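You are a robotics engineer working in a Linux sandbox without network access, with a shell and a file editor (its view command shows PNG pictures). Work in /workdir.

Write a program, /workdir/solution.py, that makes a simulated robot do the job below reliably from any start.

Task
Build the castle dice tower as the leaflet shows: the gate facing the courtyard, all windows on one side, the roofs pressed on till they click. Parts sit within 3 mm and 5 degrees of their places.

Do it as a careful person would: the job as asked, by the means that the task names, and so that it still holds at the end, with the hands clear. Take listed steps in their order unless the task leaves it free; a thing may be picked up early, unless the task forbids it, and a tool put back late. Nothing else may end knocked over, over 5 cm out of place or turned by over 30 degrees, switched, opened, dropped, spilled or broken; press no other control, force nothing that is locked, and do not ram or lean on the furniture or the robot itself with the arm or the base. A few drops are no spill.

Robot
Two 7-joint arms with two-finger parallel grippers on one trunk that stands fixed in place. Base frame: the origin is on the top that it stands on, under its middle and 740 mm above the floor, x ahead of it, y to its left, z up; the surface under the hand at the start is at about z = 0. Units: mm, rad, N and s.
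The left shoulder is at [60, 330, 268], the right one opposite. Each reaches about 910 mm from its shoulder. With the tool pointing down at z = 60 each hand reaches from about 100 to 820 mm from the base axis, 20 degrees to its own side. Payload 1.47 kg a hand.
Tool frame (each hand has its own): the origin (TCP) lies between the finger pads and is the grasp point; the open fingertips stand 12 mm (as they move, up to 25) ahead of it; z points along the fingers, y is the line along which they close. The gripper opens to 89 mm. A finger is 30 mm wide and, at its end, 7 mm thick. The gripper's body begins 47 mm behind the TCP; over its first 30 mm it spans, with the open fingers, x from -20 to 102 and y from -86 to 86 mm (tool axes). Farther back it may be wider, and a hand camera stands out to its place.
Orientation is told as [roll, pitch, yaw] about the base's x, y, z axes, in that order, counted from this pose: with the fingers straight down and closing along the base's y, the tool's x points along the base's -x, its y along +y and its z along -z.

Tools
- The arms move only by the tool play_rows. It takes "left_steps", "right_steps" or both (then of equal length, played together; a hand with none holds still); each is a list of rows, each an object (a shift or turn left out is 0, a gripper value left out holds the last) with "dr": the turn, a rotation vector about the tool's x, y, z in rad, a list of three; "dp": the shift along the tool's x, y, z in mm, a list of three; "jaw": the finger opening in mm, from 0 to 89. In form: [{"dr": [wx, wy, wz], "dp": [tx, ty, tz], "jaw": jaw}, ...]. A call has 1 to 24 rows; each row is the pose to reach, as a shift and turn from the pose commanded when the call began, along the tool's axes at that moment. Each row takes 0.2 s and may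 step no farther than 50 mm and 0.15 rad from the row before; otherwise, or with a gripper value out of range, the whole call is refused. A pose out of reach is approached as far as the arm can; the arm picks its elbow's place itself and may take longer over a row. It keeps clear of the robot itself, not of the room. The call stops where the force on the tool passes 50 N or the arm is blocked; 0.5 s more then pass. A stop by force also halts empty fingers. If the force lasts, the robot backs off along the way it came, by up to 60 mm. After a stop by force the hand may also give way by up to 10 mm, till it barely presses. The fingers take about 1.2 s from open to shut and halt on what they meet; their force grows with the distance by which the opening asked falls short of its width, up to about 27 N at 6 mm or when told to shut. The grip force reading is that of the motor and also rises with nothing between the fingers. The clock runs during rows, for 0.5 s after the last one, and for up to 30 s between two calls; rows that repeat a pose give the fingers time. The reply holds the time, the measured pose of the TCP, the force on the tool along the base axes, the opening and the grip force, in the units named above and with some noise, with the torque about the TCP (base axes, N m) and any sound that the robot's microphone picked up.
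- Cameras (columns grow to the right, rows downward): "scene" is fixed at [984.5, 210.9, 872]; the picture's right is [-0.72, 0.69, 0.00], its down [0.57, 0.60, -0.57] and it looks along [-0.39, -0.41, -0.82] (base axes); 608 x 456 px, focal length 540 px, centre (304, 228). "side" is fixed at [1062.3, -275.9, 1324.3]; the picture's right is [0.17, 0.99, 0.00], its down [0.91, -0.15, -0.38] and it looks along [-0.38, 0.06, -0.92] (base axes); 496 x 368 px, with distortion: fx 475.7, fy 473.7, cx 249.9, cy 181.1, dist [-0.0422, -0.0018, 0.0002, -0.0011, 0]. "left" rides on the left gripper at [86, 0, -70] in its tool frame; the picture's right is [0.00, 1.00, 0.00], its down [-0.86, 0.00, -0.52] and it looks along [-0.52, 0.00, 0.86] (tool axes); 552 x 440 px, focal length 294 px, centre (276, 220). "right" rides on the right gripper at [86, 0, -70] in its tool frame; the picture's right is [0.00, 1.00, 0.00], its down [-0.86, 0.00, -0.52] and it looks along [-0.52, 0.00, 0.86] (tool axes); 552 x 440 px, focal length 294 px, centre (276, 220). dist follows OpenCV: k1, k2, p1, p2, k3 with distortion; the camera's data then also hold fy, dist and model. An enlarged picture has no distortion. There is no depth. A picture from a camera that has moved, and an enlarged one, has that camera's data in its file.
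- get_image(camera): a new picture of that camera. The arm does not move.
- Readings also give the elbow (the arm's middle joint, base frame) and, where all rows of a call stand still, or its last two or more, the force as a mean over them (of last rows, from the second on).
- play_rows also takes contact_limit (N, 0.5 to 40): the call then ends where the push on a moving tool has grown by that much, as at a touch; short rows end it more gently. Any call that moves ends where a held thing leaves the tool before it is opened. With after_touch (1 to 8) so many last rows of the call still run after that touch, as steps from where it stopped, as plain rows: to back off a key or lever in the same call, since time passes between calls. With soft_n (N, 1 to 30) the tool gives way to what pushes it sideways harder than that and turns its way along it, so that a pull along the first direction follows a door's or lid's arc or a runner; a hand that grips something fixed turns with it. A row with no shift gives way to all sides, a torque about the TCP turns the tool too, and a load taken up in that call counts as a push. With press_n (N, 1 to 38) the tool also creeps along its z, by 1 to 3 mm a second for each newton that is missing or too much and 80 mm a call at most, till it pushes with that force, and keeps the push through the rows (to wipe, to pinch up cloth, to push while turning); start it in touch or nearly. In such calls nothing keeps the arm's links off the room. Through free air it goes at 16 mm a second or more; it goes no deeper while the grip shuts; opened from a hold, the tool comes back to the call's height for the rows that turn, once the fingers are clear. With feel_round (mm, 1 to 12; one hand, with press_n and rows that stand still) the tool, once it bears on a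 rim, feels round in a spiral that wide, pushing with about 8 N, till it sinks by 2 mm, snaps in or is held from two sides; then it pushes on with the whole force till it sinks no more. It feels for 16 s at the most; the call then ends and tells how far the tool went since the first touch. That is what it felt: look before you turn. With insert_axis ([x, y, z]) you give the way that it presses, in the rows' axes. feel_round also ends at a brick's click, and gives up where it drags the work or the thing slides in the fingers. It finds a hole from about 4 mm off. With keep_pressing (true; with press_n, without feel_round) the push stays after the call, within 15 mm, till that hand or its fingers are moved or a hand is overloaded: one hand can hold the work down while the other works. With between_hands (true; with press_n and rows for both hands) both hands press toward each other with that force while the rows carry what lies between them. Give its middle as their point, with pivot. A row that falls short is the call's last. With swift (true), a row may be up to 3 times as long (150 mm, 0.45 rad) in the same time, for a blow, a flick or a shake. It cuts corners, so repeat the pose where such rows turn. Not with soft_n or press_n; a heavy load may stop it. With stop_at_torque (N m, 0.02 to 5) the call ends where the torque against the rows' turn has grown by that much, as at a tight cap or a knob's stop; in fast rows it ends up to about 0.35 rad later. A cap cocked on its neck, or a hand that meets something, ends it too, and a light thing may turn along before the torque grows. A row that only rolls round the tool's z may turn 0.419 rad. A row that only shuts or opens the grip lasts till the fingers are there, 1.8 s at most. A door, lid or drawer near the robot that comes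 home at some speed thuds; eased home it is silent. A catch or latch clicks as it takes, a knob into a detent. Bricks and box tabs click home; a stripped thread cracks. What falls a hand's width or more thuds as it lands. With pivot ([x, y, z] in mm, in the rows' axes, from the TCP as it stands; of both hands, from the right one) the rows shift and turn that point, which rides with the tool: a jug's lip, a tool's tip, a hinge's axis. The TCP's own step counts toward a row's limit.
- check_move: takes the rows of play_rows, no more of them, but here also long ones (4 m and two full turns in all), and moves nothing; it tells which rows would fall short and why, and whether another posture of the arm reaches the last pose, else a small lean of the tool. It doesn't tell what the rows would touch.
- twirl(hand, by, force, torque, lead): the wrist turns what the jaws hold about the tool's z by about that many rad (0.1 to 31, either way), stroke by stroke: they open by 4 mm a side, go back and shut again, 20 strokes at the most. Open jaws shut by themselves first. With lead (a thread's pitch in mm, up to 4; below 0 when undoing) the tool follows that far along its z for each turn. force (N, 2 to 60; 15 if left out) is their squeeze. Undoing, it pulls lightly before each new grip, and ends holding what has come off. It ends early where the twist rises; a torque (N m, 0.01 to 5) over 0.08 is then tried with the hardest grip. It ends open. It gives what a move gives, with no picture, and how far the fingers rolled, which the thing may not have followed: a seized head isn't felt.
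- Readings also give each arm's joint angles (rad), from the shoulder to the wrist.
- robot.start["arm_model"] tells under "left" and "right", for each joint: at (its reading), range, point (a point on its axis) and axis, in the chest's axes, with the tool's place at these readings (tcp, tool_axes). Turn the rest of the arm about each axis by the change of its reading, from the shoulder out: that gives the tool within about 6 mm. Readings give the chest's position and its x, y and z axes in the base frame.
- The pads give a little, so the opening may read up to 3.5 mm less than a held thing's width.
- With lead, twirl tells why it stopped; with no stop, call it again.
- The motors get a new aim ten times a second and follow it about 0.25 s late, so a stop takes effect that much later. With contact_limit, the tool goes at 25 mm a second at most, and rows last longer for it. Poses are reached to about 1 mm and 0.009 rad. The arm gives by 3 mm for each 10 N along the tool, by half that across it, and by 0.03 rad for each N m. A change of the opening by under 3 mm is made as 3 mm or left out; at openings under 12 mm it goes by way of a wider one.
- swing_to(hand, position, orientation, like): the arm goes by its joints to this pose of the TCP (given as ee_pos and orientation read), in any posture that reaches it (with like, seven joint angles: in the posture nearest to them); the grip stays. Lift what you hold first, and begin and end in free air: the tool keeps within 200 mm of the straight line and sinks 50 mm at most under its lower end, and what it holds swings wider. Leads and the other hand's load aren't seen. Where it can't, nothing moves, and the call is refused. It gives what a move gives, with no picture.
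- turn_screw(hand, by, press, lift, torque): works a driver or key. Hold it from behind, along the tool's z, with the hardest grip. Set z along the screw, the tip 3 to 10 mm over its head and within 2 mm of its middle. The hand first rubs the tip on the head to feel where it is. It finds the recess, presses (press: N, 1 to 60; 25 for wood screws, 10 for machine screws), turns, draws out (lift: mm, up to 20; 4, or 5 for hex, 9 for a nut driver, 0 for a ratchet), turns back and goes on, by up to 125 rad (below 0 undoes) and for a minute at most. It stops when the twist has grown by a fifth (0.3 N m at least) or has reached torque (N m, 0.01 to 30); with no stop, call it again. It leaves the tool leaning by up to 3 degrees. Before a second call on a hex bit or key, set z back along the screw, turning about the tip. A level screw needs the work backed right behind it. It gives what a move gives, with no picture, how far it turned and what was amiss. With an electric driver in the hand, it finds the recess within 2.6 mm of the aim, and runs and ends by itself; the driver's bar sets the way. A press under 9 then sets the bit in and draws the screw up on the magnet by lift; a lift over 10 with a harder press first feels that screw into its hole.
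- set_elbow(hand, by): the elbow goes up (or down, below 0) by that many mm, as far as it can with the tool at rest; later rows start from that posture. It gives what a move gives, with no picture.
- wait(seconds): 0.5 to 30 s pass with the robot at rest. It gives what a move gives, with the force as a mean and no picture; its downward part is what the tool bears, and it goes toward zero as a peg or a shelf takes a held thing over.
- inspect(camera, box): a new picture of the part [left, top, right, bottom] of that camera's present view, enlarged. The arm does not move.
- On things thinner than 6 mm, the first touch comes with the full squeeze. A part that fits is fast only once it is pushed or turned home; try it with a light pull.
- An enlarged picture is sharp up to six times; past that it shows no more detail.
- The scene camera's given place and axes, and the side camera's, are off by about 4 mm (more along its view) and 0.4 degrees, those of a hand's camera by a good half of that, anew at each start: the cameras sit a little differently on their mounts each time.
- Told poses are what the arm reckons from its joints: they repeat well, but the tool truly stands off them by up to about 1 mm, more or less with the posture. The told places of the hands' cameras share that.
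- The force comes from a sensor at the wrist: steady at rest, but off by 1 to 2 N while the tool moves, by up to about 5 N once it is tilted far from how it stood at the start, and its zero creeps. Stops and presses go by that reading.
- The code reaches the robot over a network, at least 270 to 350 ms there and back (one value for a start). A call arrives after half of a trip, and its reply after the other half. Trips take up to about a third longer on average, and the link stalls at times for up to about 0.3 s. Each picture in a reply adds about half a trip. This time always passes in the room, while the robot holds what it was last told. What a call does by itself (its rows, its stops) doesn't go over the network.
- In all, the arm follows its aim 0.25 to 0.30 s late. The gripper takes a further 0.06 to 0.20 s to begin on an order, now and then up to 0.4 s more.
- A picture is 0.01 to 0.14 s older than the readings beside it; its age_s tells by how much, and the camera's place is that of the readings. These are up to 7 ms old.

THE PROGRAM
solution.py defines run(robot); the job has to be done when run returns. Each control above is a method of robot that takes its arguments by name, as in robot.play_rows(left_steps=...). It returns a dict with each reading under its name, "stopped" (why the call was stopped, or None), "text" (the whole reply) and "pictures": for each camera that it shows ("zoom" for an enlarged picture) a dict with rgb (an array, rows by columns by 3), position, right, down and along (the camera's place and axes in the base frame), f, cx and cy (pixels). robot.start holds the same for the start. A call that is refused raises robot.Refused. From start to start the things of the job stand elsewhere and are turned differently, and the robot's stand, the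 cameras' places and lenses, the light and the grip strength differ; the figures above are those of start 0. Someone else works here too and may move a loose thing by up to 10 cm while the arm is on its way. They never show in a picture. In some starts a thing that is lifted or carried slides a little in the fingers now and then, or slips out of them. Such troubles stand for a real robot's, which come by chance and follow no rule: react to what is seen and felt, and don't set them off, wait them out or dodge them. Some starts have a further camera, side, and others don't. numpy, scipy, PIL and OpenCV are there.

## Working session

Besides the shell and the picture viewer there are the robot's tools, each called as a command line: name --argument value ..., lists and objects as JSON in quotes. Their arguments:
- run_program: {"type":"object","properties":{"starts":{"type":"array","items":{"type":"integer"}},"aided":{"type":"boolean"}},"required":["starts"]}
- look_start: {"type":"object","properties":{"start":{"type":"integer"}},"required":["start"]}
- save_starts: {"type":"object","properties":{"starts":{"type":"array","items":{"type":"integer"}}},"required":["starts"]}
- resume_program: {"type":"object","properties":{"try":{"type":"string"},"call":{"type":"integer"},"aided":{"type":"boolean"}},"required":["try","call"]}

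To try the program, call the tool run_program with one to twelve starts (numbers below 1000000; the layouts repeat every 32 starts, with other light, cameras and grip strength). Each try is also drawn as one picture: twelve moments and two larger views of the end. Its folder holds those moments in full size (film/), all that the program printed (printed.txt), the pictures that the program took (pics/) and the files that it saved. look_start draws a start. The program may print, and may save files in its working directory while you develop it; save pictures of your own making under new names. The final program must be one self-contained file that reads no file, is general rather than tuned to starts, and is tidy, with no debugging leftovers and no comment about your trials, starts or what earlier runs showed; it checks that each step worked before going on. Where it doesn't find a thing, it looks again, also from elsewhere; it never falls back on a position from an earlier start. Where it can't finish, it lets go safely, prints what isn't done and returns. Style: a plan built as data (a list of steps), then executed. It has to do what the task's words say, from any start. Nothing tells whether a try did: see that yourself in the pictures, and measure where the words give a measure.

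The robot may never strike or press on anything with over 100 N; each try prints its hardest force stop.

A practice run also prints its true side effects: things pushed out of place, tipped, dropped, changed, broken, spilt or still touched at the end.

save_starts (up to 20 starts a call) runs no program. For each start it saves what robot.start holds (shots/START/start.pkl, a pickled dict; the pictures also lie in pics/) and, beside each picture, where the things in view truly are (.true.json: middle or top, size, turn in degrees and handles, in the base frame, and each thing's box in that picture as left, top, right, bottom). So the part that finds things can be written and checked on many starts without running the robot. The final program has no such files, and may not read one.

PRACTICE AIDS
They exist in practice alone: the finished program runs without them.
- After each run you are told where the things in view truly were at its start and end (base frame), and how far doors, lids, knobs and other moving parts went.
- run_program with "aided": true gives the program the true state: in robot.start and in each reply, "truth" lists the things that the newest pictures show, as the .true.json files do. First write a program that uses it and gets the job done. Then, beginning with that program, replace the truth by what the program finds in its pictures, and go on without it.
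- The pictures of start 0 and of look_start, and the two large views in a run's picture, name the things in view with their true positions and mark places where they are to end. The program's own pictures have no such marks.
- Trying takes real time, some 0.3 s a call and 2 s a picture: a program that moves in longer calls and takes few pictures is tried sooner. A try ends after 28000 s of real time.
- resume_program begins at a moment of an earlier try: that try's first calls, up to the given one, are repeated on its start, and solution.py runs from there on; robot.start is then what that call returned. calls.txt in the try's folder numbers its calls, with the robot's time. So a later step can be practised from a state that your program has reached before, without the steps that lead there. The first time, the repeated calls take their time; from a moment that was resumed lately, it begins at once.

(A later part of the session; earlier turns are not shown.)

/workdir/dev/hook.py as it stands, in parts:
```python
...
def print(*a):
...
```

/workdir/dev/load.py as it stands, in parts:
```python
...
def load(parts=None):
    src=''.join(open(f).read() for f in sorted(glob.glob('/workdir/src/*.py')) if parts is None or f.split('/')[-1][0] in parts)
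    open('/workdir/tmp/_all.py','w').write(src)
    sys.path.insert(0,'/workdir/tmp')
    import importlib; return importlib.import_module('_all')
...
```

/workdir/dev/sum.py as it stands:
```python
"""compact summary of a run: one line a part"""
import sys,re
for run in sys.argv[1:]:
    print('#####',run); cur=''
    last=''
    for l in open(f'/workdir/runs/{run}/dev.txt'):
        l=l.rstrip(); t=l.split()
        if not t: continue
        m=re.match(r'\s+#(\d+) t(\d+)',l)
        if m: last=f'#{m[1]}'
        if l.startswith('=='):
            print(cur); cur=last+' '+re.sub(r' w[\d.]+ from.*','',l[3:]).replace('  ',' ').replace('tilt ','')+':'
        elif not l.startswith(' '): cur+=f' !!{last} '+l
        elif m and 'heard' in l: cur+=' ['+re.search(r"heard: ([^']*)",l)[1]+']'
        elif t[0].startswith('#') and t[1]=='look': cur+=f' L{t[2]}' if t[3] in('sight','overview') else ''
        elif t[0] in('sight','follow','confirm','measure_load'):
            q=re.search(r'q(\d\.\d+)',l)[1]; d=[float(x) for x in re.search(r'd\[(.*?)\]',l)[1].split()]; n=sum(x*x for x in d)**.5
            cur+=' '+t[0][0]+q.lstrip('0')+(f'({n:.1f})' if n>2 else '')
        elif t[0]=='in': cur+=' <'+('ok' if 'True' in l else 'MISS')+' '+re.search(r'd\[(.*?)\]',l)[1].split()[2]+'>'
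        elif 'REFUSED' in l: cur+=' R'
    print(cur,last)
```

```bash
cd /workdir && python dev/sum.py 028_start2 028_start36 | cut -c1-220 | head -80; cat dev/hook.py; cat tmp/d1.py
```

```text
##### 028_start2
 L0 L2 L5
#15 pillar left c0.0 0>0: L16 s.85 m.75 f.89 <ok -7.32> f.94 c.70
#47 pillar left c0.0 0>0: L19 s.81 m.62 f.93 <ok -6.79> f.95 c.66
#68 short rampart left c0.0 0>0: L22 s.85 !!#79 fetch: the short rampart slipped out of the fingers f.97 L24
#86 short rampart RELAY left c2.4 0>0: L28 s.51 s.57(7.4) m.21(3.6)
#106 short rampart HAND left c0.3 0>90:
#106 short rampart HAND right c0.3 0>0: L30 s.79 m.53 m.71 f.99 <ok -4.82> f.97 c.90
#137 long rampart right c0.0 0>0: L34 s.83(3.7) !!#147 fetch: the long rampart slipped out of the fingers f.95 L36
#152 long rampart NO WAY:
#152 PUSH [-0.87 74.99 0. ] from [582.57 -6.61 36.22] 0: !!#169 fetch: no grip suited the long rampart where it lay f.94 L46
#174 long rampart RELAY right c3.0 14>0: L48 s.60(2.3) s.78(6.5) m.58
#193 long rampart HAND left c0.6 0>90:
#193 long rampart HAND right c0.0 0>0: L50 s.76 !!#202 fetch: the fingers did not get hold of the long rampart f.90 L52
#207 PUSH [14.81 2.38 0. ] from [467.25 21.43 29.92] 0: !!#217 fetch: no grip suited the long rampart where it lay f.93 L55
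#223 long rampart RELAY right c2.6 3>0: L57 s.62 m.61
#242 long rampart NO WAY:
#242 PUSH [15. -0. 0.] from [ 490.94 -510.14  29.92] 0: !!#249 fetch: no grip suited the long rampart where it lay f.94 L60
#255 long rampart NO WAY:
#255 PUSH [15.  0.02 0. ] from [ 505.89 -509.88  29.92] 0: !!#265 fetch: no grip suited the long rampart where it lay f.92 L63
#271 long rampart NO WAY:
#271 PUSH [-15.  -0.03  0. ] from [ 635.3 -500.03  29.92] 0: !!#282 fetch: no grip suited the long rampart where it lay f.93 L66
#288 long rampart NO WAY:
#288 PUSH [15.  0.04 0. ] from [ 503.67 -510.66  29.92] 0: !!#298 fetch: no grip suited the long rampart where it lay f.94 L69
#304 long rampart NO WAY:
#304 PUSH [-15.  -0.03  0. ] from [ 632.62 -500.05  29.92] 0: !!#315 fetch: no grip suited the long rampart where it lay f.94 L72
#321 long rampart NO WAY:
#321 PUSH [15.  0.05 0. ] from [ 501.22 -511.05  29.92] 0: !!#331 fetch: no grip suited the long rampart where it lay f.93 L75
#337 long rampart NO WAY:
#337 PUSH [-15.  -0.07  0. ] from [ 631.24 -500.28  29.92] 0: !!#348 fetch: no grip suited the long rampart where it lay f.95 L78
#354 long rampart NO WAY:
#354 PUSH [15.  0.07 0. ] from [ 500.18 -511.26  29.92] 0: !!#364 fetch: no grip suited the long rampart where it lay f.94 L81 !!#374 Not done: fetch long rampart !!#374 peak MB 350 cpu 219 #374
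##### 028_start36
 L0 L2 L6
#17 pillar right c0.3 0>0: L15 s.83(2.2) m.79 f.94 <ok -6.52> f.97 c.73
#48 pillar right c0.0 1>0: L18 s.83 m.79 f.95 <ok -7.12> f.97 c.73
#71 short rampart RELAY left c0.3 0>0: L21 s.96 !!#83 fetch: the short rampart slipped out of the fingers f.98 L23
#91 short rampart RELAY left c2.2 0>0: L24 s.57 s.86(8.7)
#95 short rampart HAND left c0.8 18>90:
#95 short rampart HAND right c2.1 23>23: L25 s.67 s.81 R m.70 m.72 f.92 <ok -5.91> f.91 c.70
#128 long rampart right c0.3 7>7: L29 s.92 !!#138 fetch: the long rampart slipped out of the fingers f.97 L32
#144 long rampart right c0.3 8>7: L34 s.92 m.76 f.95 <ok -5.97> f.96 c.89
#169 long rampart left c1.0 15>15: L37 s.96 !!#180 fetch: the long rampart slipped out of the fingers f.97 L39
#186 long rampart HAND left c0.6 0>90:
#186 long rampart HAND right c0.0 0>0: L41 s.63 s.87(10.0)
#191 long rampart NO WAY:
#191 PUSH [ 2.11 14.85 0. ] from [646.72  2.25 36.22] 0: !!#199 fetch: no grip suited the long rampart where it lay f.96 L43
#204 long rampart HAND left c0.7 0>90:
#204 long rampart HAND right c0.0 0>0: L44 s.88 R m.68 !!#226 fetch: the fingers did not get hold of the long rampart R m.65 f.96 L48
#244 long rampart HAND left c0.2 0>90:
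#244 long rampart HAND right c0.3 0>0: L50 s.61 s.85(7.8)
#249 long rampart NO WAY:
#249 PUSH [-1.49 14.93 0. ] from [662.81 18.16 36.22] 0: !!#258 fetch: no grip suited the long rampart where it lay f.97 L52
#265 long rampart HAND left c1.6 9>90:
#265 long rampart HAND right c0.3 0>0: L54 s.74 !!#276 fetch: the fingers did not get hold of the long rampart f.96 L56 !!#283 fetch: no grip suited the long rampart where it lay f.96 L58
#291 long rampart NO WAY: !!#291 fetch: no grip suited the long rampart where it lay f.96 L60
#299 long rampart NO WAY: !!#299 fetch: no grip suited the long rampart where it lay f.96 L62
#307 long rampart NO WAY: !!#307 fetch: no grip suited the long rampart where it lay f.95 L64
#315 long rampart NO WAY: !!#315 fetch: no grip suited the long rampart where it lay f.96 L66
#323 long rampart NO WAY: !!#323 fetch: no grip suited the long rampart where it lay f.97 L68 !!#334 Not done: fetch long rampart !!#334 peak MB 324 cpu 152 #334


# ---- development log
import pickle as _pickle, time as _time, sys as _sys, traceback as _tb
np.set_printoptions(precision=2, suppress=True, linewidth=250)
_LOG, _STATE, _LINES, _print = [], {}, [], print


def print(*a):
    line = ' '.join(map(str, a))
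    _LINES.append(line)
    with open('dev.txt', 'a') as f:
        f.write(line + '\n')
    if not line.startswith((' ', '=')):
        _print(line)


class _Proxy:
    def __init__(self, robot):
        self._r, self.start, self.Refused, self.n = robot, robot.start, robot.Refused, _STATE.get('n', 0)

    def __getattr__(self, name):
        def call(**kw):
            self.n += 1
            try:
                r = getattr(self._r, name)(**kw)
            except self.Refused as e:
                self.n -= 1
                print(f'    #{self.n} REFUSED {name} {e}')
                raise
            side = kw.get('hand') or ('left' if 'left_steps' in kw else 'right' if 'right_steps' in kw else None)
            if side:
                rows = kw.get(side + '_steps', [{}])
                opt = {k: np.round(v, 2).tolist() for k, v in kw.items() if k in ('contact_limit', 'press_n', 'insert_axis', 'soft_n')}
                heard = [l for l in r['text'].split('\n') if l.startswith('heard')]
                who = [f.f_code.co_name for f, _ in _tb.walk_stack(_sys._getframe(1))]
                who = [w for w in who if w not in ('play', 'glide', 'carry', 'w', 'swing', 'bear_down', 'call')][:2]
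                print(f"    #{self.n} t{r['t']:.0f} {side[0]} {name[:5]} {'<'.join(who)} n{len(rows)} {opt or ''} p{np.array(r[side + '_ee_pos'])} "
                      f"F{np.array(r[side + '_wrist_force'])} o{r[side + '_opening']} {heard or ''} {(r['stopped'] or '')[:90]}")
            return r
        return call


def _wrap(owner, name, after=None, before=None):
    f = getattr(owner, name) if not isinstance(owner, dict) else owner[name]

    def w(*a, **k):
        b = before(*a, **k) if before else None
        t = _time.process_time()
        r = f(*a, **k)
        if after:
            after(r, b, _time.process_time() - t, *a, **k)
        return r
    w.__name__ = name
    owner.__setitem__(name, w) if isinstance(owner, dict) else setattr(owner, name, w)


def _v(pose):
    return f"{pose[:3, 3]} h{heading(pose) / DEG:.1f} l{lean(pose) / DEG:.1f}"


def _d(a, b):
    v = to_vector(inv(a) @ b)
    return f"d{v[:3]} r{v[3:] / DEG}"


def _name(shape):
    return next((k for k, s in SHAPES.items() if s is shape), '?')


def _looked(view, b, dt, arm, points=None):
    table = _STATE['table']
    who = [f.f_code.co_name for f, _ in _tb.walk_stack(_sys._getframe(1)) if f.f_code.co_name not in ('w', 'close_up')][0]
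    view.entry = dict(n=table.robot.n, who=who, side=arm.side, pose=view.pose, f=view.f, cx=view.centre[0] + .5, cy=view.centre[1] + .5,
                      png=cv2.imencode('.png', view.rgb)[1], mat=view.mat, tool=arm.tool, opening=arm.opening, fits=[],
                      things=[(t.kind, t.pose, t.seat, t is arm.load) for t in table.known()], leaflet=table.leaflet[1])
    _LOG.append(view.entry)
    print(f'    #{table.robot.n} look {len(_LOG) - 1} {who}')


def _fitted(r, b, dt, view, shape, pose, *a, **k):
    who = [f.f_code.co_name for f, _ in _tb.walk_stack(_sys._getframe(1)) if f.f_code.co_name not in ('w', 'close_up')][0]
    if who == 'measure_load' and a[0][0] > 4:
        _STATE.setdefault('wide', []).append(r)
        if len(_STATE['wide']) < 9:
            return
        r = max(_STATE['wide'], key=lambda x: x.quality + (x is r) * -(0.1 + 0.008 * shape.farthest(pose, r.pose)))
        _STATE['wide'] = []
        print(f'      wide q{r.quality:.2f} {_d(pose, r.pose)}')
    elif who not in ('lock_on', 'settled', 'search', 'calibrate', 'lock_on_askew') and hasattr(view, 'entry'):
        view.entry['fits'].append((who, _name(shape), pose, r.pose, r.quality))
        print(f'      {who} {_name(shape)} q{r.quality:.2f} {_d(pose, r.pose)}')


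def _sighted(r, b, dt, table, thing, pose, view, others):
    view.entry['fits'].append(('note', thing.kind, pose, thing.pose, 1))
    print(f'      seen {thing.kind} {_v(thing.pose)}')


def _chosen(r, b, dt, table, thing, goals):
    ways = r
    final = ways and min(apart(ways[-1].end, g) for g in goals) < 1
    if not ways:
        print(f"== {thing.kind} NO WAY w0 from {_v(thing.pose)} ({dt:.0f}s)")
    for way in ways:
        print(f"== {thing.kind} {'RELAY' * (not final)}{'HAND' * (len(ways) > 1)} {way.arm.side} c{way.cost:.1f} tilt {lean(way.source @ way.grip.hold @ DOWN) / DEG:.0f}>"
              f"{lean(way.end @ way.grip.hold @ DOWN) / DEG:.0f} w{way.grip.width} from {_v(way.source)} to {_v(way.end)} ({dt:.0f}s)")


def _played(r, b, dt, arm, rows, **options):
    if arm.load and 'mouth' in _STATE:
        print(f"         rel {_d(_STATE['mouth'], arm.load.pose)}")


def _enter(table, arm, mouth, fitting, attempt):
    _STATE['mouth'] = mouth


def _leave(r, b, dt, table, arm, mouth, fitting, attempt):
    del _STATE['mouth']
    print(f"   in {arm.load.kind} attempt {attempt} {r} {_d(mouth, arm.load.pose)}")


def _snapshot(table, step=None):
    lens = lambda v: dict(f=v.f, cx=v.centre[0] + .5, cy=v.centre[1] + .5, size=v.size, mat=v.mat)
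    _SNAPS[table.robot.n] = dict(n=table.robot.n, things=[dict(vars(t)) for t in table.things], arm_model=table.robot.start['arm_model'],
                                 leaflet=(LEAFLETS.index(table.leaflet[0]), table.leaflet[1]),
                                 arms=[(a.mount, lens(a.lens)) for a in table.arms])
    print(f'   snapshot {table.robot.n}')


def _restore(table, snap):
    for t, d in zip(table.things, snap['things']):
        vars(t).update(d)
    table.leaflet = LEAFLETS[snap['leaflet'][0]], snap['leaflet'][1]
    for a, (mount, lens) in zip(table.arms, snap['arms']):
        a.mount, a.lens.mat, a.settled = mount, lens['mat'], False


_SNAPS = {}
for _n in ('fetch', 'press', 'turn'):
    _wrap(Builder, _n, None, _snapshot)
_wrap(Arm, 'holds_at', None, lambda arm, pose: print(f'      holds {_d(arm.load.pose, pose)} in tool {(inv(arm.tool) @ pose)[:3, 3]}'))
_wrap(Arm, 'look', _looked)
_wrap(Arm, 'play', _played)
_wrap(globals(), 'fit', _fitted)
_wrap(globals(), 'lock_on', _fitted)
_wrap(globals(), 'lock_on_askew', _fitted)
_wrap(Table, 'note_sighting', _sighted)
_wrap(Table, 'candidates', lambda r, b, dt, table, view, thing, others: print(
    f'      search {thing.kind} {dt:.0f}s', *[f'{x.quality:.2f}@{x.pose[0, 3]:.0f},{x.pose[1, 3]:.0f}' + 'L' * int(lean(x.pose) > .2) for x in r[:6]]))
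_wrap(Table, '__init__', lambda r, b, dt, table, *a: _STATE.update(table=table))
_wrap(Table, 'survey', lambda r, b, dt, table: print('   leaflet', LEAFLETS.index(table.leaflet[0]), _v(table.leaflet[1])))
_wrap(Builder, 'choose', _chosen)
_wrap(globals(), 'best_turn', lambda w, b, dt, arms, shape, pose, angle, solids: print(f'== turn {angle / DEG:.1f}', w and f'{w.arm.side} c{w.cost:.1f} by {heading(inv(pose) @ w.end) / DEG:.0f} tilt {lean(w.source @ w.grip.hold @ DOWN) / DEG:.0f}'))
_wrap(globals(), 'plumbed', lambda r, b, dt, view, shape, pose, about: hasattr(view, 'entry') and view.entry['fits'].append(('plumbed', _name(shape), pose, r, 1)))
_wrap(globals(), 'best_touch', lambda r, b, dt, arms, tips, solids, shift=0: r and np.any(shift) and print(f'== PUSH {shift} from {r[1][:3, 3]} tilt {lean(r[1] @ DOWN) / DEG:.0f}'))
_wrap(Builder, 'dip_in', _leave, _enter)
_wrap(Builder, 'drop_in', _leave, _enter)
_run = run


def run(robot):
    snap = globals().get('_RESUME')
    if snap:
        _STATE['n'] = snap['n']
    proxy = _Proxy(robot)
    if snap:
        pictures = {side: dict(lens, rgb=np.zeros((*lens['size'][::-1], 3), 'u1'), position=np.zeros(3), right=(1, 0, 0), down=(0, 1, 0), along=(0, 0, 1))
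                    for side, (_, lens) in zip(('left', 'right'), snap['arms'])}
        proxy.start = dict(robot.start, arm_model=snap['arm_model'], pictures=pictures)
        if 'left_ee_pos' not in proxy.start:
            proxy.start = dict(proxy.wait(seconds=0.5), arm_model=snap['arm_model'], pictures=pictures)
        Table.survey = lambda table: _restore(table, snap)
    try:
        _run(proxy)
    finally:
        _pickle.dump(_SNAPS, open('snaps.pkl', 'wb'))
        _pickle.dump(_LOG, open('log.pkl', 'wb'))
        import resource
        print(f'peak MB {resource.getrusage(resource.RUSAGE_SELF).ru_maxrss // 1024} cpu {_time.process_time():.0f}')
"""d1.py RUN n kind: plan of drags from a snapshot, drawn from above"""
import sys; sys.path.insert(0,'/workdir/dev')
from offline import *
ims=[]
for a in sys.argv[1:]:
    run,n,kind=a.split(':'); s=int(run.split('start')[1])
    L=pickle.load(open(f'/workdir/runs/{run}/log.pkl','rb')); e=L[int(n)]
    snaps=pickle.load(open(f'/workdir/runs/{run}/snaps.pkl','rb')); snap=snaps[max(k for k in snaps if k<=e['n'])]
    b=builder(s%32)
    for t,d in zip(b.things,snap['things']): vars(t).update(d)
    for t in b.things:
        if 'tray' in t.kind: t.pose=levelled(t.pose)
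    note=[f for f in e['fits'] if f[0]=='note' and kind in f[1]][-1]
    t=[t for t in b.things if kind in t.kind and t.seat is None]; t=min(t,key=lambda t:apart(t.pose,note[3]))
    b.note_sighting(t,note[3],view_of(M,e),[])
    lo=[p for p in b.known(t) if p.seat is None and p.kind not in GROUNDS]; t0=time.time(); sh=pushes(b.arms,t.shape,t.pose,b.ground(t.middle),b.solids(t,*lo),[(p.shape,p.pose) for p in lo]); dt=time.time()-t0
    step=[s for s in PLAN if s.kind==t.kind][0]
    goals=[b.courtyard.pose@seat@turn for seat in b.left_of(step) for turn in equal_turns(t.shape)]
    p0=t.pose; now=desc(b.choose(t,goals),1)
    top=apply(t.pose,t.shape.corners)[:,2].max()
    tool=None; msg='no touch'; shift=UP*0
    for k,(tips,sf) in enumerate(sh):
        r=best_touch(b.arms,tips,b.solids(t),sf)
        if r: tool=r[1]; shift=sf; msg=f'#{k} {r[0].side} z{tool[2,3]-24.2:.0f} tilt {lean(tool@DOWN)/DEG:.0f} {time.time()-t0:.0f}s'; break
    sh=[x[1] for x in sh]
    t.pose=shifted(p0,shift); print(a,t.middle-shift,'now',now,'|',np.array(sh[:3]).tolist() and [x[:2].round().tolist() for x in sh[:3]],'took',shift,msg,'then',desc(b.choose(t,goals),1),f'{dt:.1f}s')
    if 0:
        for g in nips(t.shape)[:8]:
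            tool=t.pose@g.hold
            if tool[2,2]<0: print(g.cost,tool[:3,3],[round(clearance(carried(tool[None],hand_balls(g.opening)),[so])[0],1) for so in b.solids(t)],[posture_costs(a,tool[None],g.opening,b.solids(t)) for a in b.arms])
    im=np.full((500,500,3),255,'u1'); c=apply(p0,t.shape.middle); px=lambda P:np.int32((P[:,:2]-c[:2])*(2,-2)+250)
    for shp,pose in b.solids(t)[:-1]:
        for so in shp.solids: cv2.polylines(im,[cv2.convexHull(px(apply(pose,so)))],True,(0,0,0))
    for pose,col in ((p0,(0,0,255)),(t.pose,(0,160,0))):
        for so in t.shape.solids: cv2.polylines(im,[cv2.convexHull(px(apply(pose,so)))],True,col)
    if tool is not None: cv2.polylines(im,[px(apply(tool,[(16,7,24),(16,-7,24),(-16,-7,24),(-16,7,24)]))],True,(255,0,0))
    ims.append(im)
sheet(ims,4,'/workdir/tmp/a.png')
```

```bash
cd /workdir && cat src/b_shapes.py | sed -n 1,373p | grep -n "nips\|def rampart" ; sed -n '/^def rampart_shape/,/^def /p' src/b_shapes.py; python dev/multi.py 028_start2:50,52,55,57,60 028_start36:39,41,43,44,48,50,54,56,58
```

```text
12:        self.solids, self.edges, self.flanks, self.pinches, self.nips = [], [], [], [], []
58:        self.nips += [(frame(point) @ inv(rest) @ frame(yaw=yaw * DEG), width, cost) for rest in self.rests[1:]]
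221:def rampart_shape(half, merlons):
def rampart_shape(half, merlons):
    shape = Shape("tan", turns=2, lying=[(0, 90)])
    merlon, sill, face = 9.85, 28.25, 2.43
    shape.box(-half, half, -face, face, 0, sill, rims=[0])
    shape.period = (2 * half - merlon) / (merlons - 1)
    for k in range(merlons):
        x = k * shape.period - half
        shape.box(x, x + merlon, -face, face, sill, 34, rims=[34])
        if k:
            shape.rectangle(x - shape.period + merlon, x, -face, face, sill)
    shape.pinch((0, 0, 24), 0, 4.5, (6,))
    for x in np.linspace(-1, 1, 7) * (half - 10):
        shape.nip((x, 0, 17), 0, 34, cost=0.0 if abs(x) > 35 else 2 + abs(x) / 50)
    for z in (17, 11, 23) if half < 35 else ():
        shape.nip((0, 0, z), 90, 2 * half, cost=abs(z - 17) / 12)
    shape.holder = Shape()
    shape.holder.block(-half - 3.8, half + 3.8, -5.2, 5.2, 0, 6)
    return shape


def roof_shape():
```

View /workdir/tmp/a.png

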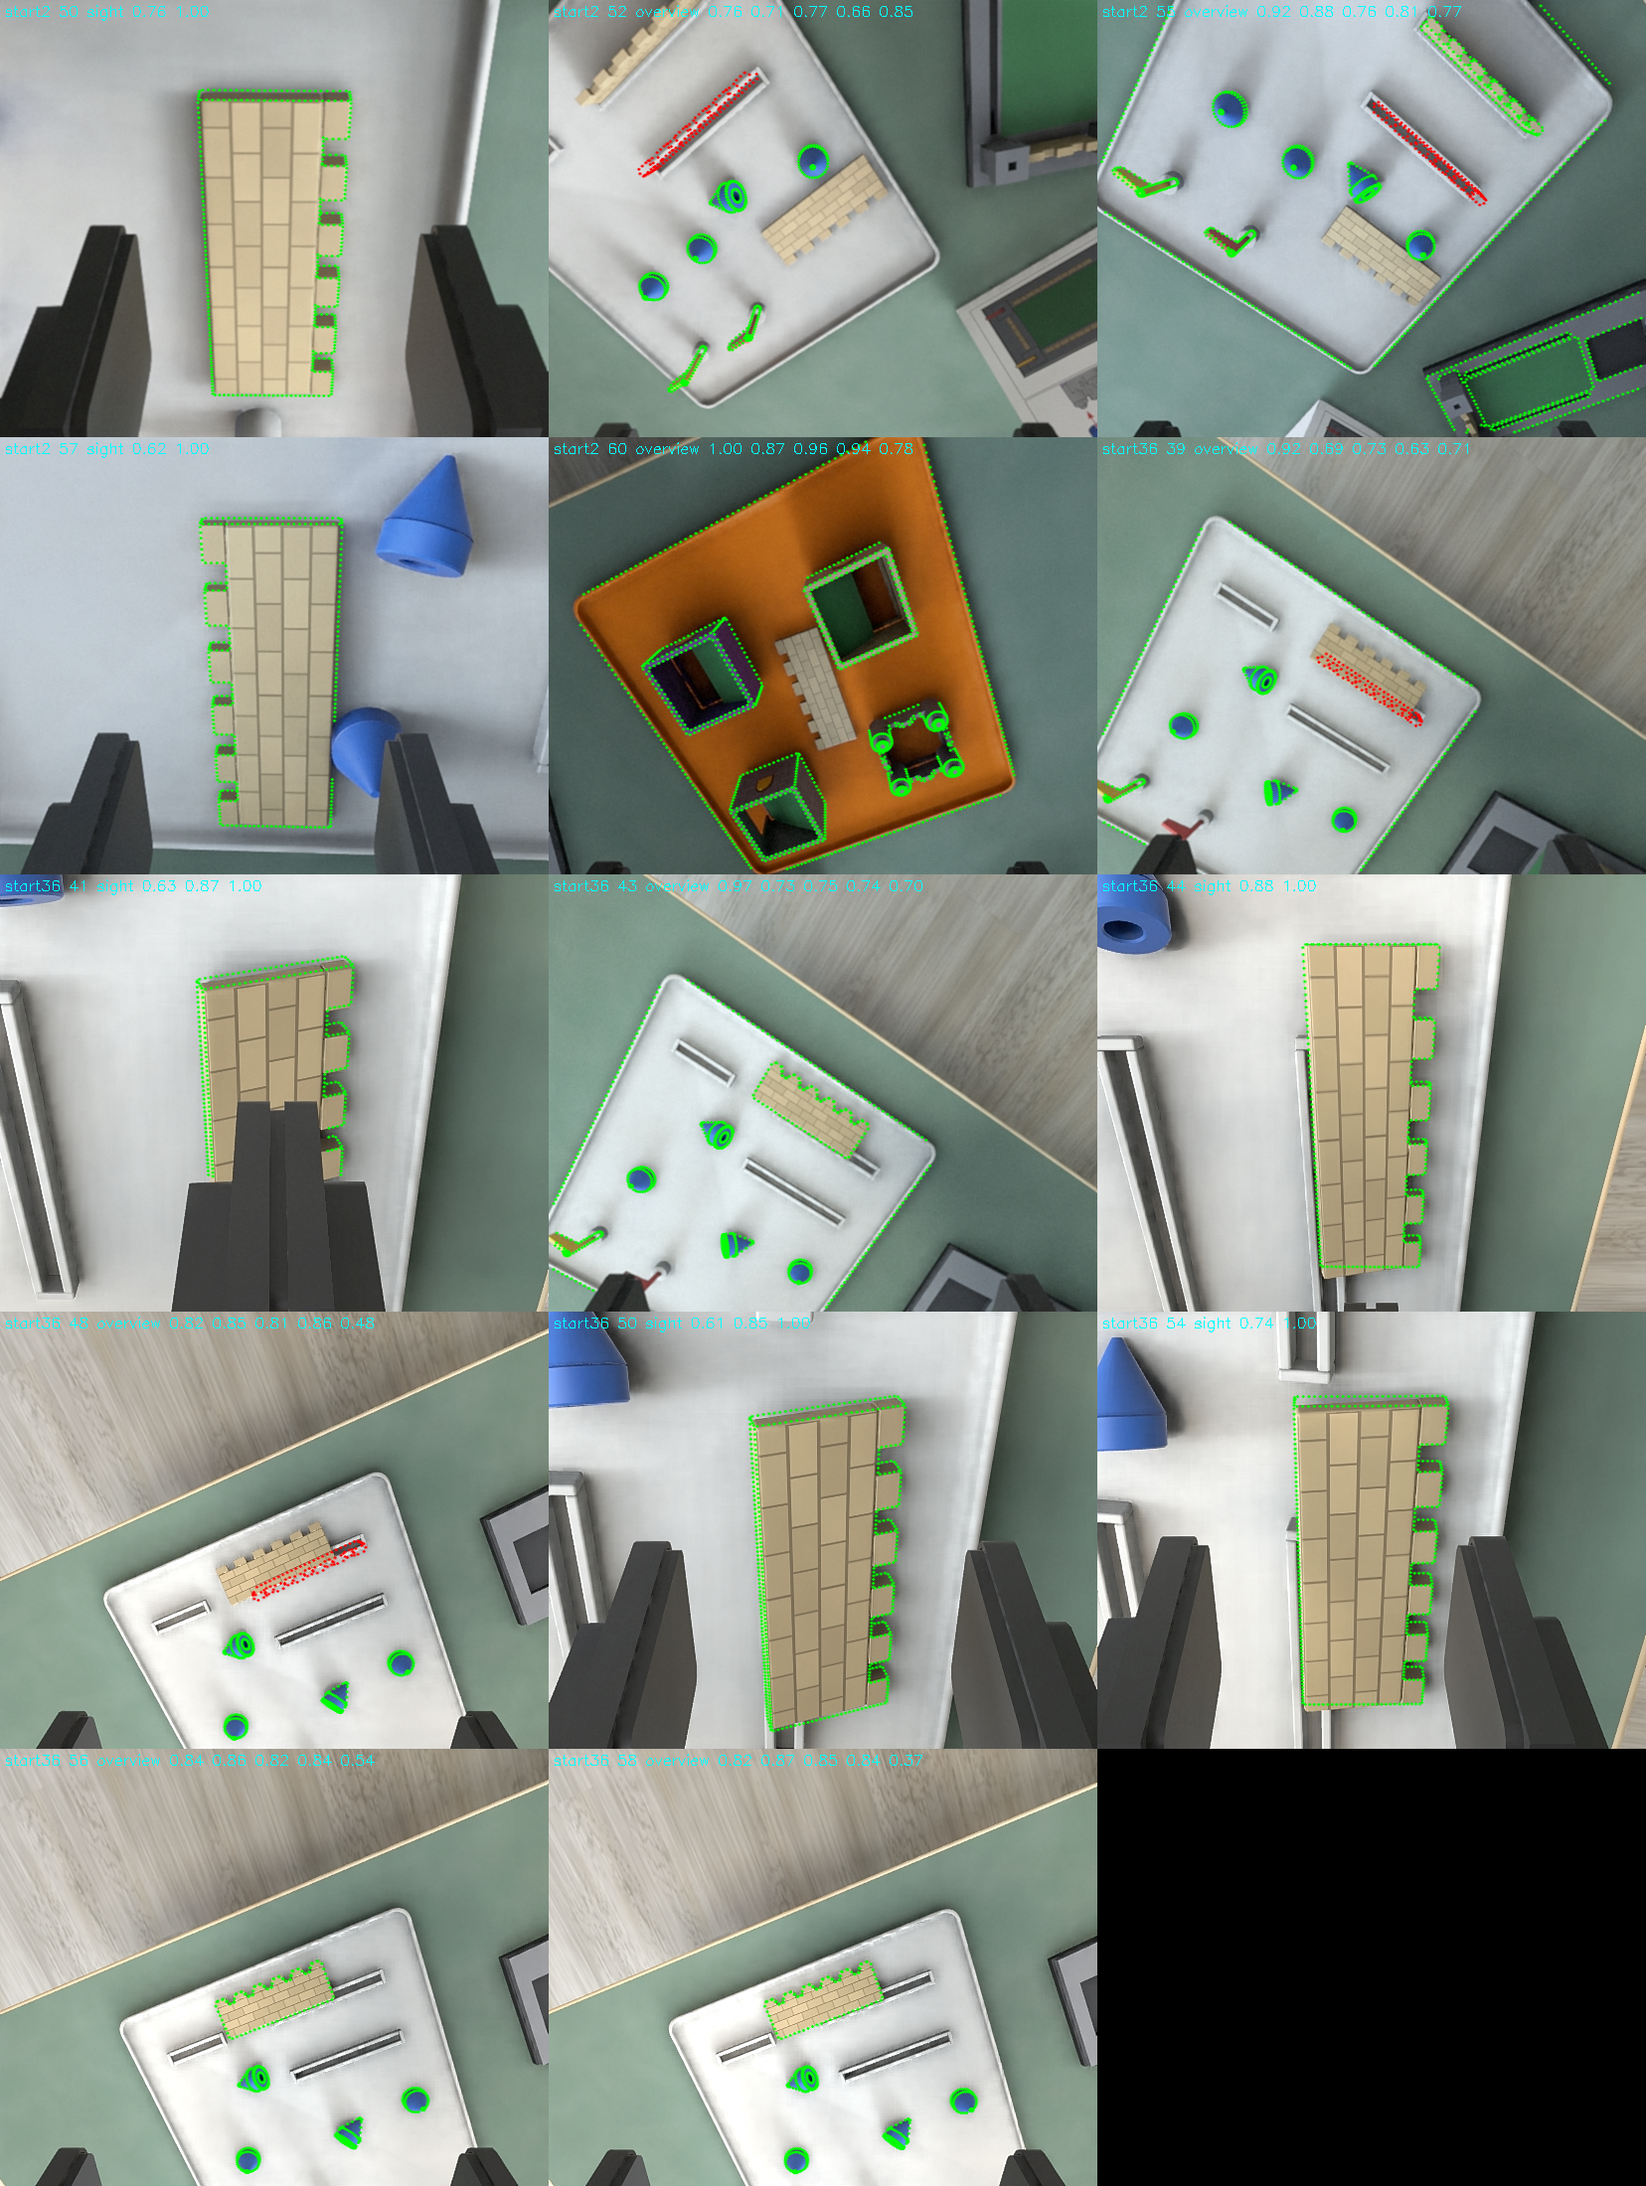

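```bash
cd /workdir && awk '/#20[4-9] |#2[123][0-9] /,/#240 /' runs/028_start36/dev.txt | head -70 | cut -c1-200; echo; grep -n -A22 "#265 " runs/028_start36/dev.txt | cut -c1-200 | head -40
```

```text
    #204 t467 r swing move<travel n1  p[645.   50.4 289. ] F[-0.4  0.4 -0.6] o88.8  
    #206 look 43 overview
      is_gone white tray q0.97 d[ 1.79  1.38 -2.3 ] r[0.11 0.06 0.02]
      is_gone roof q0.73 d[ 0.76 -3.26 -0.41] r[-6.9  -0.04 -3.54]
      is_gone roof q0.75 d[-0.09 -3.34  0.8 ] r[-7.4  -0.01 -3.74]
      is_gone roof q0.74 d[-0.06 -0.79 -0.25] r[-0.   -0.01 -0.  ]
      is_gone roof q0.70 d[-0.3  -0.65 -0.25] r[-0. -0. -0.]
      is_gone yellow pennant q0.80 d[-0.04  2.18  0.14] r[ 2.69  0.68 -1.54]
      candidates long rampart q0.44 d[16.51 -1.53  0.06] r[ 0.03 -0.01  2.54]
      search long rampart 3s 0.88@647,75L 0.50@665,51 0.44@651,67 0.45@702,74L 0.43@744,-64L 0.42@744,-6L
      seen long rampart [646.46  75.28   6.44] h89.6 l90.0
   snapshot 206
== long rampart HAND left c0.7 tilt 0>90 w34 from [646.46  75.28   6.44] h89.6 l90.0 to [430. 120. 255.] h0.0 l0.0 (0s)
== long rampart HAND right c0.0 tilt 0>0 w4.5 from [430. 120. 255.] h0.0 l0.0 to [ 551.83 -225.05    7.71] h94.3 l0.1 (0s)
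    #207 t475 r swing move<park n1  p[ 329.3 -500.2  330.2] F[-0.2  0.3 -0.5] o88.8  
    #208 t479 l swing move<travel n1  p[663.1  37.5  86.2] F[ 0.4 -0.1  0.2] o0.0  
    #210 look 44 sight
      sight long rampart q0.88 d[-0.03  0.21 -0.32] r[-0.02  0.08 -0.07]
      search long rampart 2s 0.87@646,75L 0.72@680,75L 0.52@696,75L 0.49@680,77L 0.48@640,75L 0.26@665,76
      seen long rampart [646.13  75.19   6.49] h89.6 l90.0
    #211 t485 l play_ take<_dropping n3  p[662.8  37.1  68.1] F[ 0.3 -0.3 -0.4] o43.2  
    #212 t488 l play_ take<_dropping n13 {'contact_limit': 5} p[663.2  37.8  28.2] F[ 0.3 -0.1 -0.3] o43.2  
    #213 t490 l play_ jaw<take n1  p[661.9  37.5  28.7] F[-2.4 -0.7  1.2] o33.1  
    #214 t492 l play_ fetch<attempt n4  p[663.2  38.   82.8] F[ 0.4 -0.3 -0.4] o33.1  
    #214 REFUSED swing_to it found no way there; nothing moved
    #215 t495 l swing move<travel n1  p[490.3 126.9 165.8] F[-1.  -1.1 -1.2] o33.1  
    #216 t498 l swing move<travel n1  p[391.8 142.4 302.6] F[-0.7 -2.7 -1.4] o33.1  
    #217 t499 l play_ move<travel n3  p[392.9 142.2 272.2] F[-0.3 -2.6 -1.1] o33.1  
    #219 look 45 hand_over
      measure_load long rampart q0.68 d[ 0.51 -1.23 -0.06] r[-0.03  0.24 -1.76]
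      wide q0.58 d[ 0.5  -1.53 -0.1 ] r[-0.08  0.18 -1.26]
      holds d[ 0.51 -1.23 -0.06] r[-0.03  0.24 -1.76] in tool [ 38.35 -17.06  23.14]
    #220 t504 r play_ jaw<hand_over n1  p[ 329.2 -500.3  330.1] F[-0.1  0.4 -0.4] o16.3  
    #221 t508 r swing move<hand_over n1  p[431.8 118.6 352.3] F[-0.1  0.4 -0.4] o16.3  
    #222 t510 r play_ take<_dropping n3  p[431.2 119.  337.4] F[ 0.1  0.3 -0.3] o16.3  
    #223 t513 r play_ take<_dropping n12 {'contact_limit': 5} p[430.9 119.6 297.4] F[-0.2  1.  -0.3] o16.3  
    #224 t515 r play_ jaw<take n1  p[431.  120.7 297.7] F[-0.3  2.9 -0.6] o9.1  
    #225 t516 r play_ jaw<take n1  p[431.6 119.1 297.8] F[ 0.   0.5 -0.6] o16.1  
    #226 t518 r play_ take<_dropping n4  p[431.4 119.1 352.9] F[ 0.   0.5 -0.4] o16.1  
fetch: the fingers did not get hold of the long rampart
    #227 t521 r swing move<park n1  p[ 330.  -500.4  330.3] F[ 0.   0.6 -0.6] o16.1  
    #227 REFUSED swing_to it found no way there; nothing moved
    #228 t524 l swing move<travel n1  p[485.2 124.3 159.5] F[-1.  -0.9 -1.3] o33.1  
    #229 t527 l swing move<travel n1  p[663.3  36.4 113.1] F[ 0.4 -0.4 -0.8] o33.1  
    #230 t528 l play_ move<travel n3  p[662.3  35.6  84.8] F[ 0.6 -0.2 -0.2] o33.1  
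    #232 look 46 set_down
      measure_load long rampart q0.65 d[ 0.09 -0.48 -0.47] r[ 0.07 -0.34 -0.72]
      wide q0.68 d[  42.53  192.75 -214.56] r[-68.5  -69.9  -70.47]
      holds d[ 0.09 -0.48 -0.47] r[ 0.07 -0.34 -0.72] in tool [ 38.43 -17.52  23.62]
    #233 t534 l play_ aim<set_down n11 {'contact_limit': 4.0} p[664.3  36.7  43.6] F[ 0.3  0.  -0.5] o33.1  
    #234 t537 l play_ set_down<let_go n23 {'contact_limit': 2} p[664.4  36.6  35. ] F[0.4 0.1 0. ] o33.1  stopped in row 12 (left hand): the force on the tool changed by as much as was asked; the 
    #235 t539 l play_ jaw<release n1  p[664.4  36.6  35. ] F[ 0.7  0.1 -0.5] o42.0  
    #236 t541 l play_ release<set_down n4  p[664.3  36.7  90.4] F[ 0.5 -0.1 -0.4] o42.0  
    #237 t545 l swing move<park n1  p[329.8 500.3 329.8] F[ 0.5  0.  -0.5] o42.0  
    #238 t548 r swing move<travel n1  p[ 643.5 -211.9  285.6] F[-0.1  0.6 -0.3] o16.1  
    #239 t551 r play_ jaw<hover_over n1  p[ 643.3 -210.4  285.6] F[ 0.   0.7 -0.6] o88.3  
    #241 look 47 check
      follow courtyard q0.96 d[ 0.1  -0.16  0.05] r[-0.   -0.    0.06]
      is_gone long rampart q0.87 d[ 0.65 -0.15 -0.22] r[-0.1  -0.04 -0.06]
      is_gone pillar q0.64 d[-0.45 -0.17  0.71] r[ 0.05 -0.    0.19]
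      is_gone pillar q0.79 d[0.48 0.09 0.16] r[0.06 0.08 0.27]
    #242 t556 r swing move<park n1  p[ 331.1 -499.7  329.6] F[ 0.1  0.7 -0.6] o88.3  
    #243 t559 l swing move<travel n1  p[648.9  82.  289.8] F[ 0.2 -0.8 -0.4] o42.0  
    #244 t562 l play_ jaw<hover_over n1  p[649.   80.5 290.1] F[ 0.4 -0.8 -0.3] o88.8  
    #246 look 48 overview
      is_gone roof q0.82 d[ 0.48 -5.43 -0.2 ] r[-7.1  -0.03 -3.65]
      is_gone roof q0.85 d[-0.55 -1.27  1.55] r[-6.46 -0.   -3.26]
      is_gone roof q0.81 d[ 2.13 -0.92 -0.22] r[ 0.01 -0.   -0.  ]
      is_gone roof q0.86 d[ 2.5  -0.82 -0.2 ] r[0.01 0.   0.  ]
      candidates long rampart q0.48 d[1.48 0.02 0.25] r[0.   0.01 2.21]

499:    #265 t617 l play_ jaw<hover_over n1  p[648.6  82.1 289.9] F[ 0.5 -0.6 -0.6] o88.8  
500-    #267 look 52 overview
501-      is_gone roof q0.82 d[ 0.5  -5.47 -0.07] r[-7.01 -0.03 -3.6 ]
502-      is_gone roof q0.86 d[-0.5  -1.01  1.54] r[-5.29 -0.   -2.67]
503-      is_gone roof q0.81 d[ 2.25 -0.86 -0.2 ] r[ 0.01 -0.   -0.  ]
504-      is_gone roof q0.83 d[ 2.58 -0.67 -0.19] r[-0.01  0.   -0.  ]
505-      candidates long rampart q0.43 d[33.54 -2.54 -0.03] r[-0.   -0.01 -0.43]
506-      search long rampart 3s 0.84@649,92L 0.65@677,88 0.59@693,91L 0.59@693,91L 0.53@657,98 0.52@670,121
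507-    #268 look 53 take_stock
508-      take_stock long rampart q0.63 d[-0.54  0.68  0.  ] r[0.1  0.86 0.05]
509-      candidates long rampart q0.29 d[ 4.08 -1.46  0.11] r[-0.05 -0.01 -2.14]
510-      search long rampart 3s 0.64@649,91L 0.64@649,91L 0.41@685,91L 0.36@683,81 0.40@677,91L 0.34@677,87
511-      take_stock long rampart q0.81 d[-0.1   4.62  0.18] r[9.11 0.18 0.35]
512-      seen long rampart [649.53  91.01  12.19] h90.0 l99.2
513-   snapshot 268
514-== long rampart HAND left c1.6 tilt 9>90 w34 from [649.53  91.01  12.19] h90.0 l99.2 to [430. 120. 255.] h0.0 l0.0 (0s)
515-== long rampart HAND right c0.3 tilt 0>0 w4.5 from [430. 120. 255.] h180.0 l0.0 to [ 551.72 -225.07    7.72] h-85.7 l0.1 (0s)
516-    #269 t630 l play_ jaw<approach n1  p[648.5  82.1 290.1] F[ 0.3 -0.5 -0.4] o38.9  
517-    #270 t633 l swing move<travel n1  p[670.4 128.5  88.5] F[ 0.6 -0.1 -0.8] o38.9  
518-    #272 look 54 sight
519-      sight long rampart q0.74 d[-0.48 -1.05  0.41] r[ 0.    0.08 -0.55]
520-      search long rampart 2s 0.56@650,91L 0.44@678,90L 0.37@659,85 0.35@659,114 0.33@684,63L 0.32@700,101L
521-      seen long rampart [649.85  91.24  11.93] h90.2 l99.2
```

```bash
cd /workdir && grep -A24 "snapshot 193" runs/028_start2/dev.txt | cut -c1-200 | head -40
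```

```text
   snapshot 193
== long rampart HAND left c0.6 tilt 0>90 w34 from [471.84  45.68   6.43] h-90.0 l90.0 to [430. 120. 255.] h0.0 l0.0 (1s)
== long rampart HAND right c0.0 tilt 0>0 w4.5 from [430. 120. 255.] h180.0 l0.0 to [ 515.73 -126.6     8.61] h155.4 l0.1 (1s)
    #194 t442 l play_ jaw<approach n1  p[329.8 500.4 330.1] F[ 0.5 -0.4  0.4] o44.4  
    #195 t444 r swing move<park n1  p[ 329.6 -499.8  330. ] F[-0.4  0.3 -0.2] o42.5  
    #196 t447 l swing move<travel n1  p[454.6   7.9  85.7] F[ 0.4 -0.4  0.1] o44.4  
    #198 look 50 sight
      sight long rampart q0.76 d[-1.78 -0.71 -0.32] r[-0.15 -0.21 -0.02]
      search long rampart 2s 0.76@472,47L 0.55@438,49L 0.48@461,46 0.47@449,47 0.32@455,46 0.17@454,46
      seen long rampart [472.16  46.85   6.44] h-90.2 l89.9
    #199 t452 l play_ take<_dropping n3  p[455.5   8.7  67.8] F[ 0.2 -0.4  0.2] o44.4  
    #200 t455 l play_ take<_dropping n12 {'contact_limit': 5} p[456.1   9.3  32.7] F[ 0.  -0.4  0.7] o44.4  stopped in row 11 (left hand): the force on the tool changed by as much as was asked; the 
    #201 t456 l play_ jaw<take n1  p[456.3   9.2  32.7] F[ 0.3 -0.2  0.2] o44.4  
    #202 t458 l play_ take<_dropping n4  p[455.8   9.6  87.6] F[ 0.1 -0.3 -0.1] o44.4  
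fetch: the fingers did not get hold of the long rampart
    #203 t460 l swing move<travel n1  p[ 490.4 -148.3  290.4] F[ 0.1 -0.6  0.1] o44.4  
    #204 t462 l play_ jaw<hover_over n1  p[ 490.3 -148.3  290.2] F[ 0.1 -0.3  0. ] o88.8  
    #206 look 51 check
      follow courtyard q0.90 d[-0.29  0.69 -0.65] r[ 0.   -0.   -0.13]
      is_gone pillar q0.72 d[ 0.54 -0.3   0.29] r[0. 0. 1.]
      is_gone pillar q0.70 d[-0.05 -0.26  0.13] r[ 0.05  0.07 -2.22]
      is_gone short rampart q0.92 d[0.55 0.2  0.16] r[-0.01 -0.01 -0.01]
    #207 t466 l swing move<travel n1  p[501.6  13.9 285.2] F[0.7 0.  0.5] o88.8  
    #209 look 52 overview
      is_gone long rampart q0.76 d[-1.22  0.14 -0.29] r[-0.    0.02 -0.12]
```

```bash
cd /workdir && grep leaflet runs/028_start2/dev.txt; ls runs/028_start2 runs/028_start2/film; python - <<'E'
import json,glob
f=glob.glob('/workdir/shots/2/pics/*scene*.true.json') or glob.glob('/workdir/shots/2/*scene*.true.json')
d=json.load(open(f[0]))
for t in (d if isinstance(d,list) else d.get('things',d)):
    print(t)
E
sed -n '/^def tent_shape/,/^def fingers_shape/p' src/b_shapes.py; python dev/multi.py 028_start2:49,50,51,52 028_start36:44,45,46,47 raw
```

```text
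   leaflet 0 [ 364.5  -236.51    0.  ] h-0.2 l0.0
runs/028_start2:
calls.txt
dev.txt
film
film.png
log.pkl
pics
printed.txt
snaps.pkl
solution.py

runs/028_start2/film:
00_0s.png
01_23s.png
02_80s.png
03_110s.png
04_159s.png
05_199s.png
06_278s.png
07_345s.png
08_483s.png
09_601s.png
10_799s.png
11_870s.png
{'name': 'castle courtyard', 'centre': [519.0, -167.0, 7.0], 'size': [204.0, 104.0, 14.0], 'yaw': 155.0, 'tilt': 0, 'foot_top_z': [0.0, 14.0], 'box': [280, 219, 371, 298]}
{'name': 'grey gatehouse', 'centre': [491.0, -446.0, 34.0], 'size': [56.0, 56.0, 60.0], 'yaw': 94.0, 'tilt': 0, 'foot_top_z': [4.0, 64.0], 'box': [150, 273, 206, 334]}
{'name': 'beige storey', 'centre': [620.0, -557.0, 28.0], 'size': [56.0, 56.0, 48.0], 'yaw': 94.0, 'tilt': 0, 'foot_top_z': [4.0, 52.0], 'box': [126, 357, 191, 426]}
{'name': 'purple storey', 'centre': [610.0, -437.0, 28.0], 'size': [56.0, 56.0, 48.0], 'yaw': 94.0, 'tilt': 0, 'foot_top_z': [4.0, 52.0], 'box': [200, 314, 257, 374]}
{'name': 'battlement crown', 'centre': [500.0, -566.0, 24.0], 'size': [60.0, 60.0, 40.0], 'yaw': 94.0, 'tilt': 0, 'foot_top_z': [4.0, 44.0], 'box': [81, 322, 140, 377]}
{'name': 'long rampart', 'centre': [650.0, 50.0, 21.0], 'size': [96.0, 5.0, 34.0], 'yaw': 90.0, 'tilt': 0, 'foot_top_z': [4.0, 38.0], 'box': [439, 217, 474, 249]}
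{'name': 'long rampart', 'centre': [595.0, 50.0, 21.0], 'size': [96.0, 5.0, 34.0], 'yaw': 90.0, 'tilt': 0, 'foot_top_z': [4.0, 38.0], 'box': [415, 206, 450, 237]}
{'name': 'short rampart', 'centre': [650.0, 170.0, 21.0], 'size': [5.0, 46.0, 34.0], 'yaw': 180.0, 'tilt': 0, 'foot_top_z': [4.0, 38.0], 'box': [485, 200, 502, 221]}
{'name': 'corner pillar', 'centre': [465.0, 0.0, 26.0], 'size': [20.0, 20.0, 44.0], 'yaw': 90.0, 'tilt': 0, 'foot_top_z': [4.0, 48.0], 'box': [358, 190, 373, 216]}
{'name': 'red pennant', 'centre': [465.0, 125.0, 30.0], 'size': [24.0, 5.0, 52.0], 'yaw': 90.0, 'tilt': 2, 'foot_top_z': [3.0, 56.0], 'box': [401, 171, 411, 189]}
{'name': 'corner pillar', 'centre': [465.0, 55.0, 26.0], 'size': [20.0, 20.0, 44.0], 'yaw': 90.0, 'tilt': 0, 'foot_top_z': [4.0, 48.0], 'box': [377, 182, 391, 206]}
{'name': 'yellow pennant', 'centre': [465.0, 190.0, 30.0], 'size': [24.0, 5.0, 52.0], 'yaw': 90.0, 'tilt': 2, 'foot_top_z': [3.0, 56.0], 'box': [421, 162, 431, 179]}
{'name': 'blue turret roof', 'centre': [533.0, 5.0, 17.0], 'size': [21.0, 21.0, 26.0], 'yaw': 90.0, 'tilt': 0, 'foot_top_z': [4.0, 30.0], 'box': [386, 214, 398, 228]}
{'name': 'blue turret roof', 'centre': [559.0, 73.0, 11.0], 'size': [21.0, 21.0, 26.0], 'yaw': 76.0, 'tilt': 117, 'foot_top_z': [-4.0, 26.0], 'box': [417, 209, 430, 220]}
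{'name': 'blue turret roof', 'centre': [533.0, 115.0, 17.0], 'size': [21.0, 21.0, 26.0], 'yaw': 90.0, 'tilt': 0, 'foot_top_z': [4.0, 30.0], 'box': [422, 195, 433, 208]}
{'name': 'blue turret roof', 'centre': [533.0, 170.0, 17.0], 'size': [21.0, 21.0, 26.0], 'yaw': 90.0, 'tilt': 0, 'foot_top_z': [4.0, 30.0], 'box': [439, 186, 449, 199]}
```

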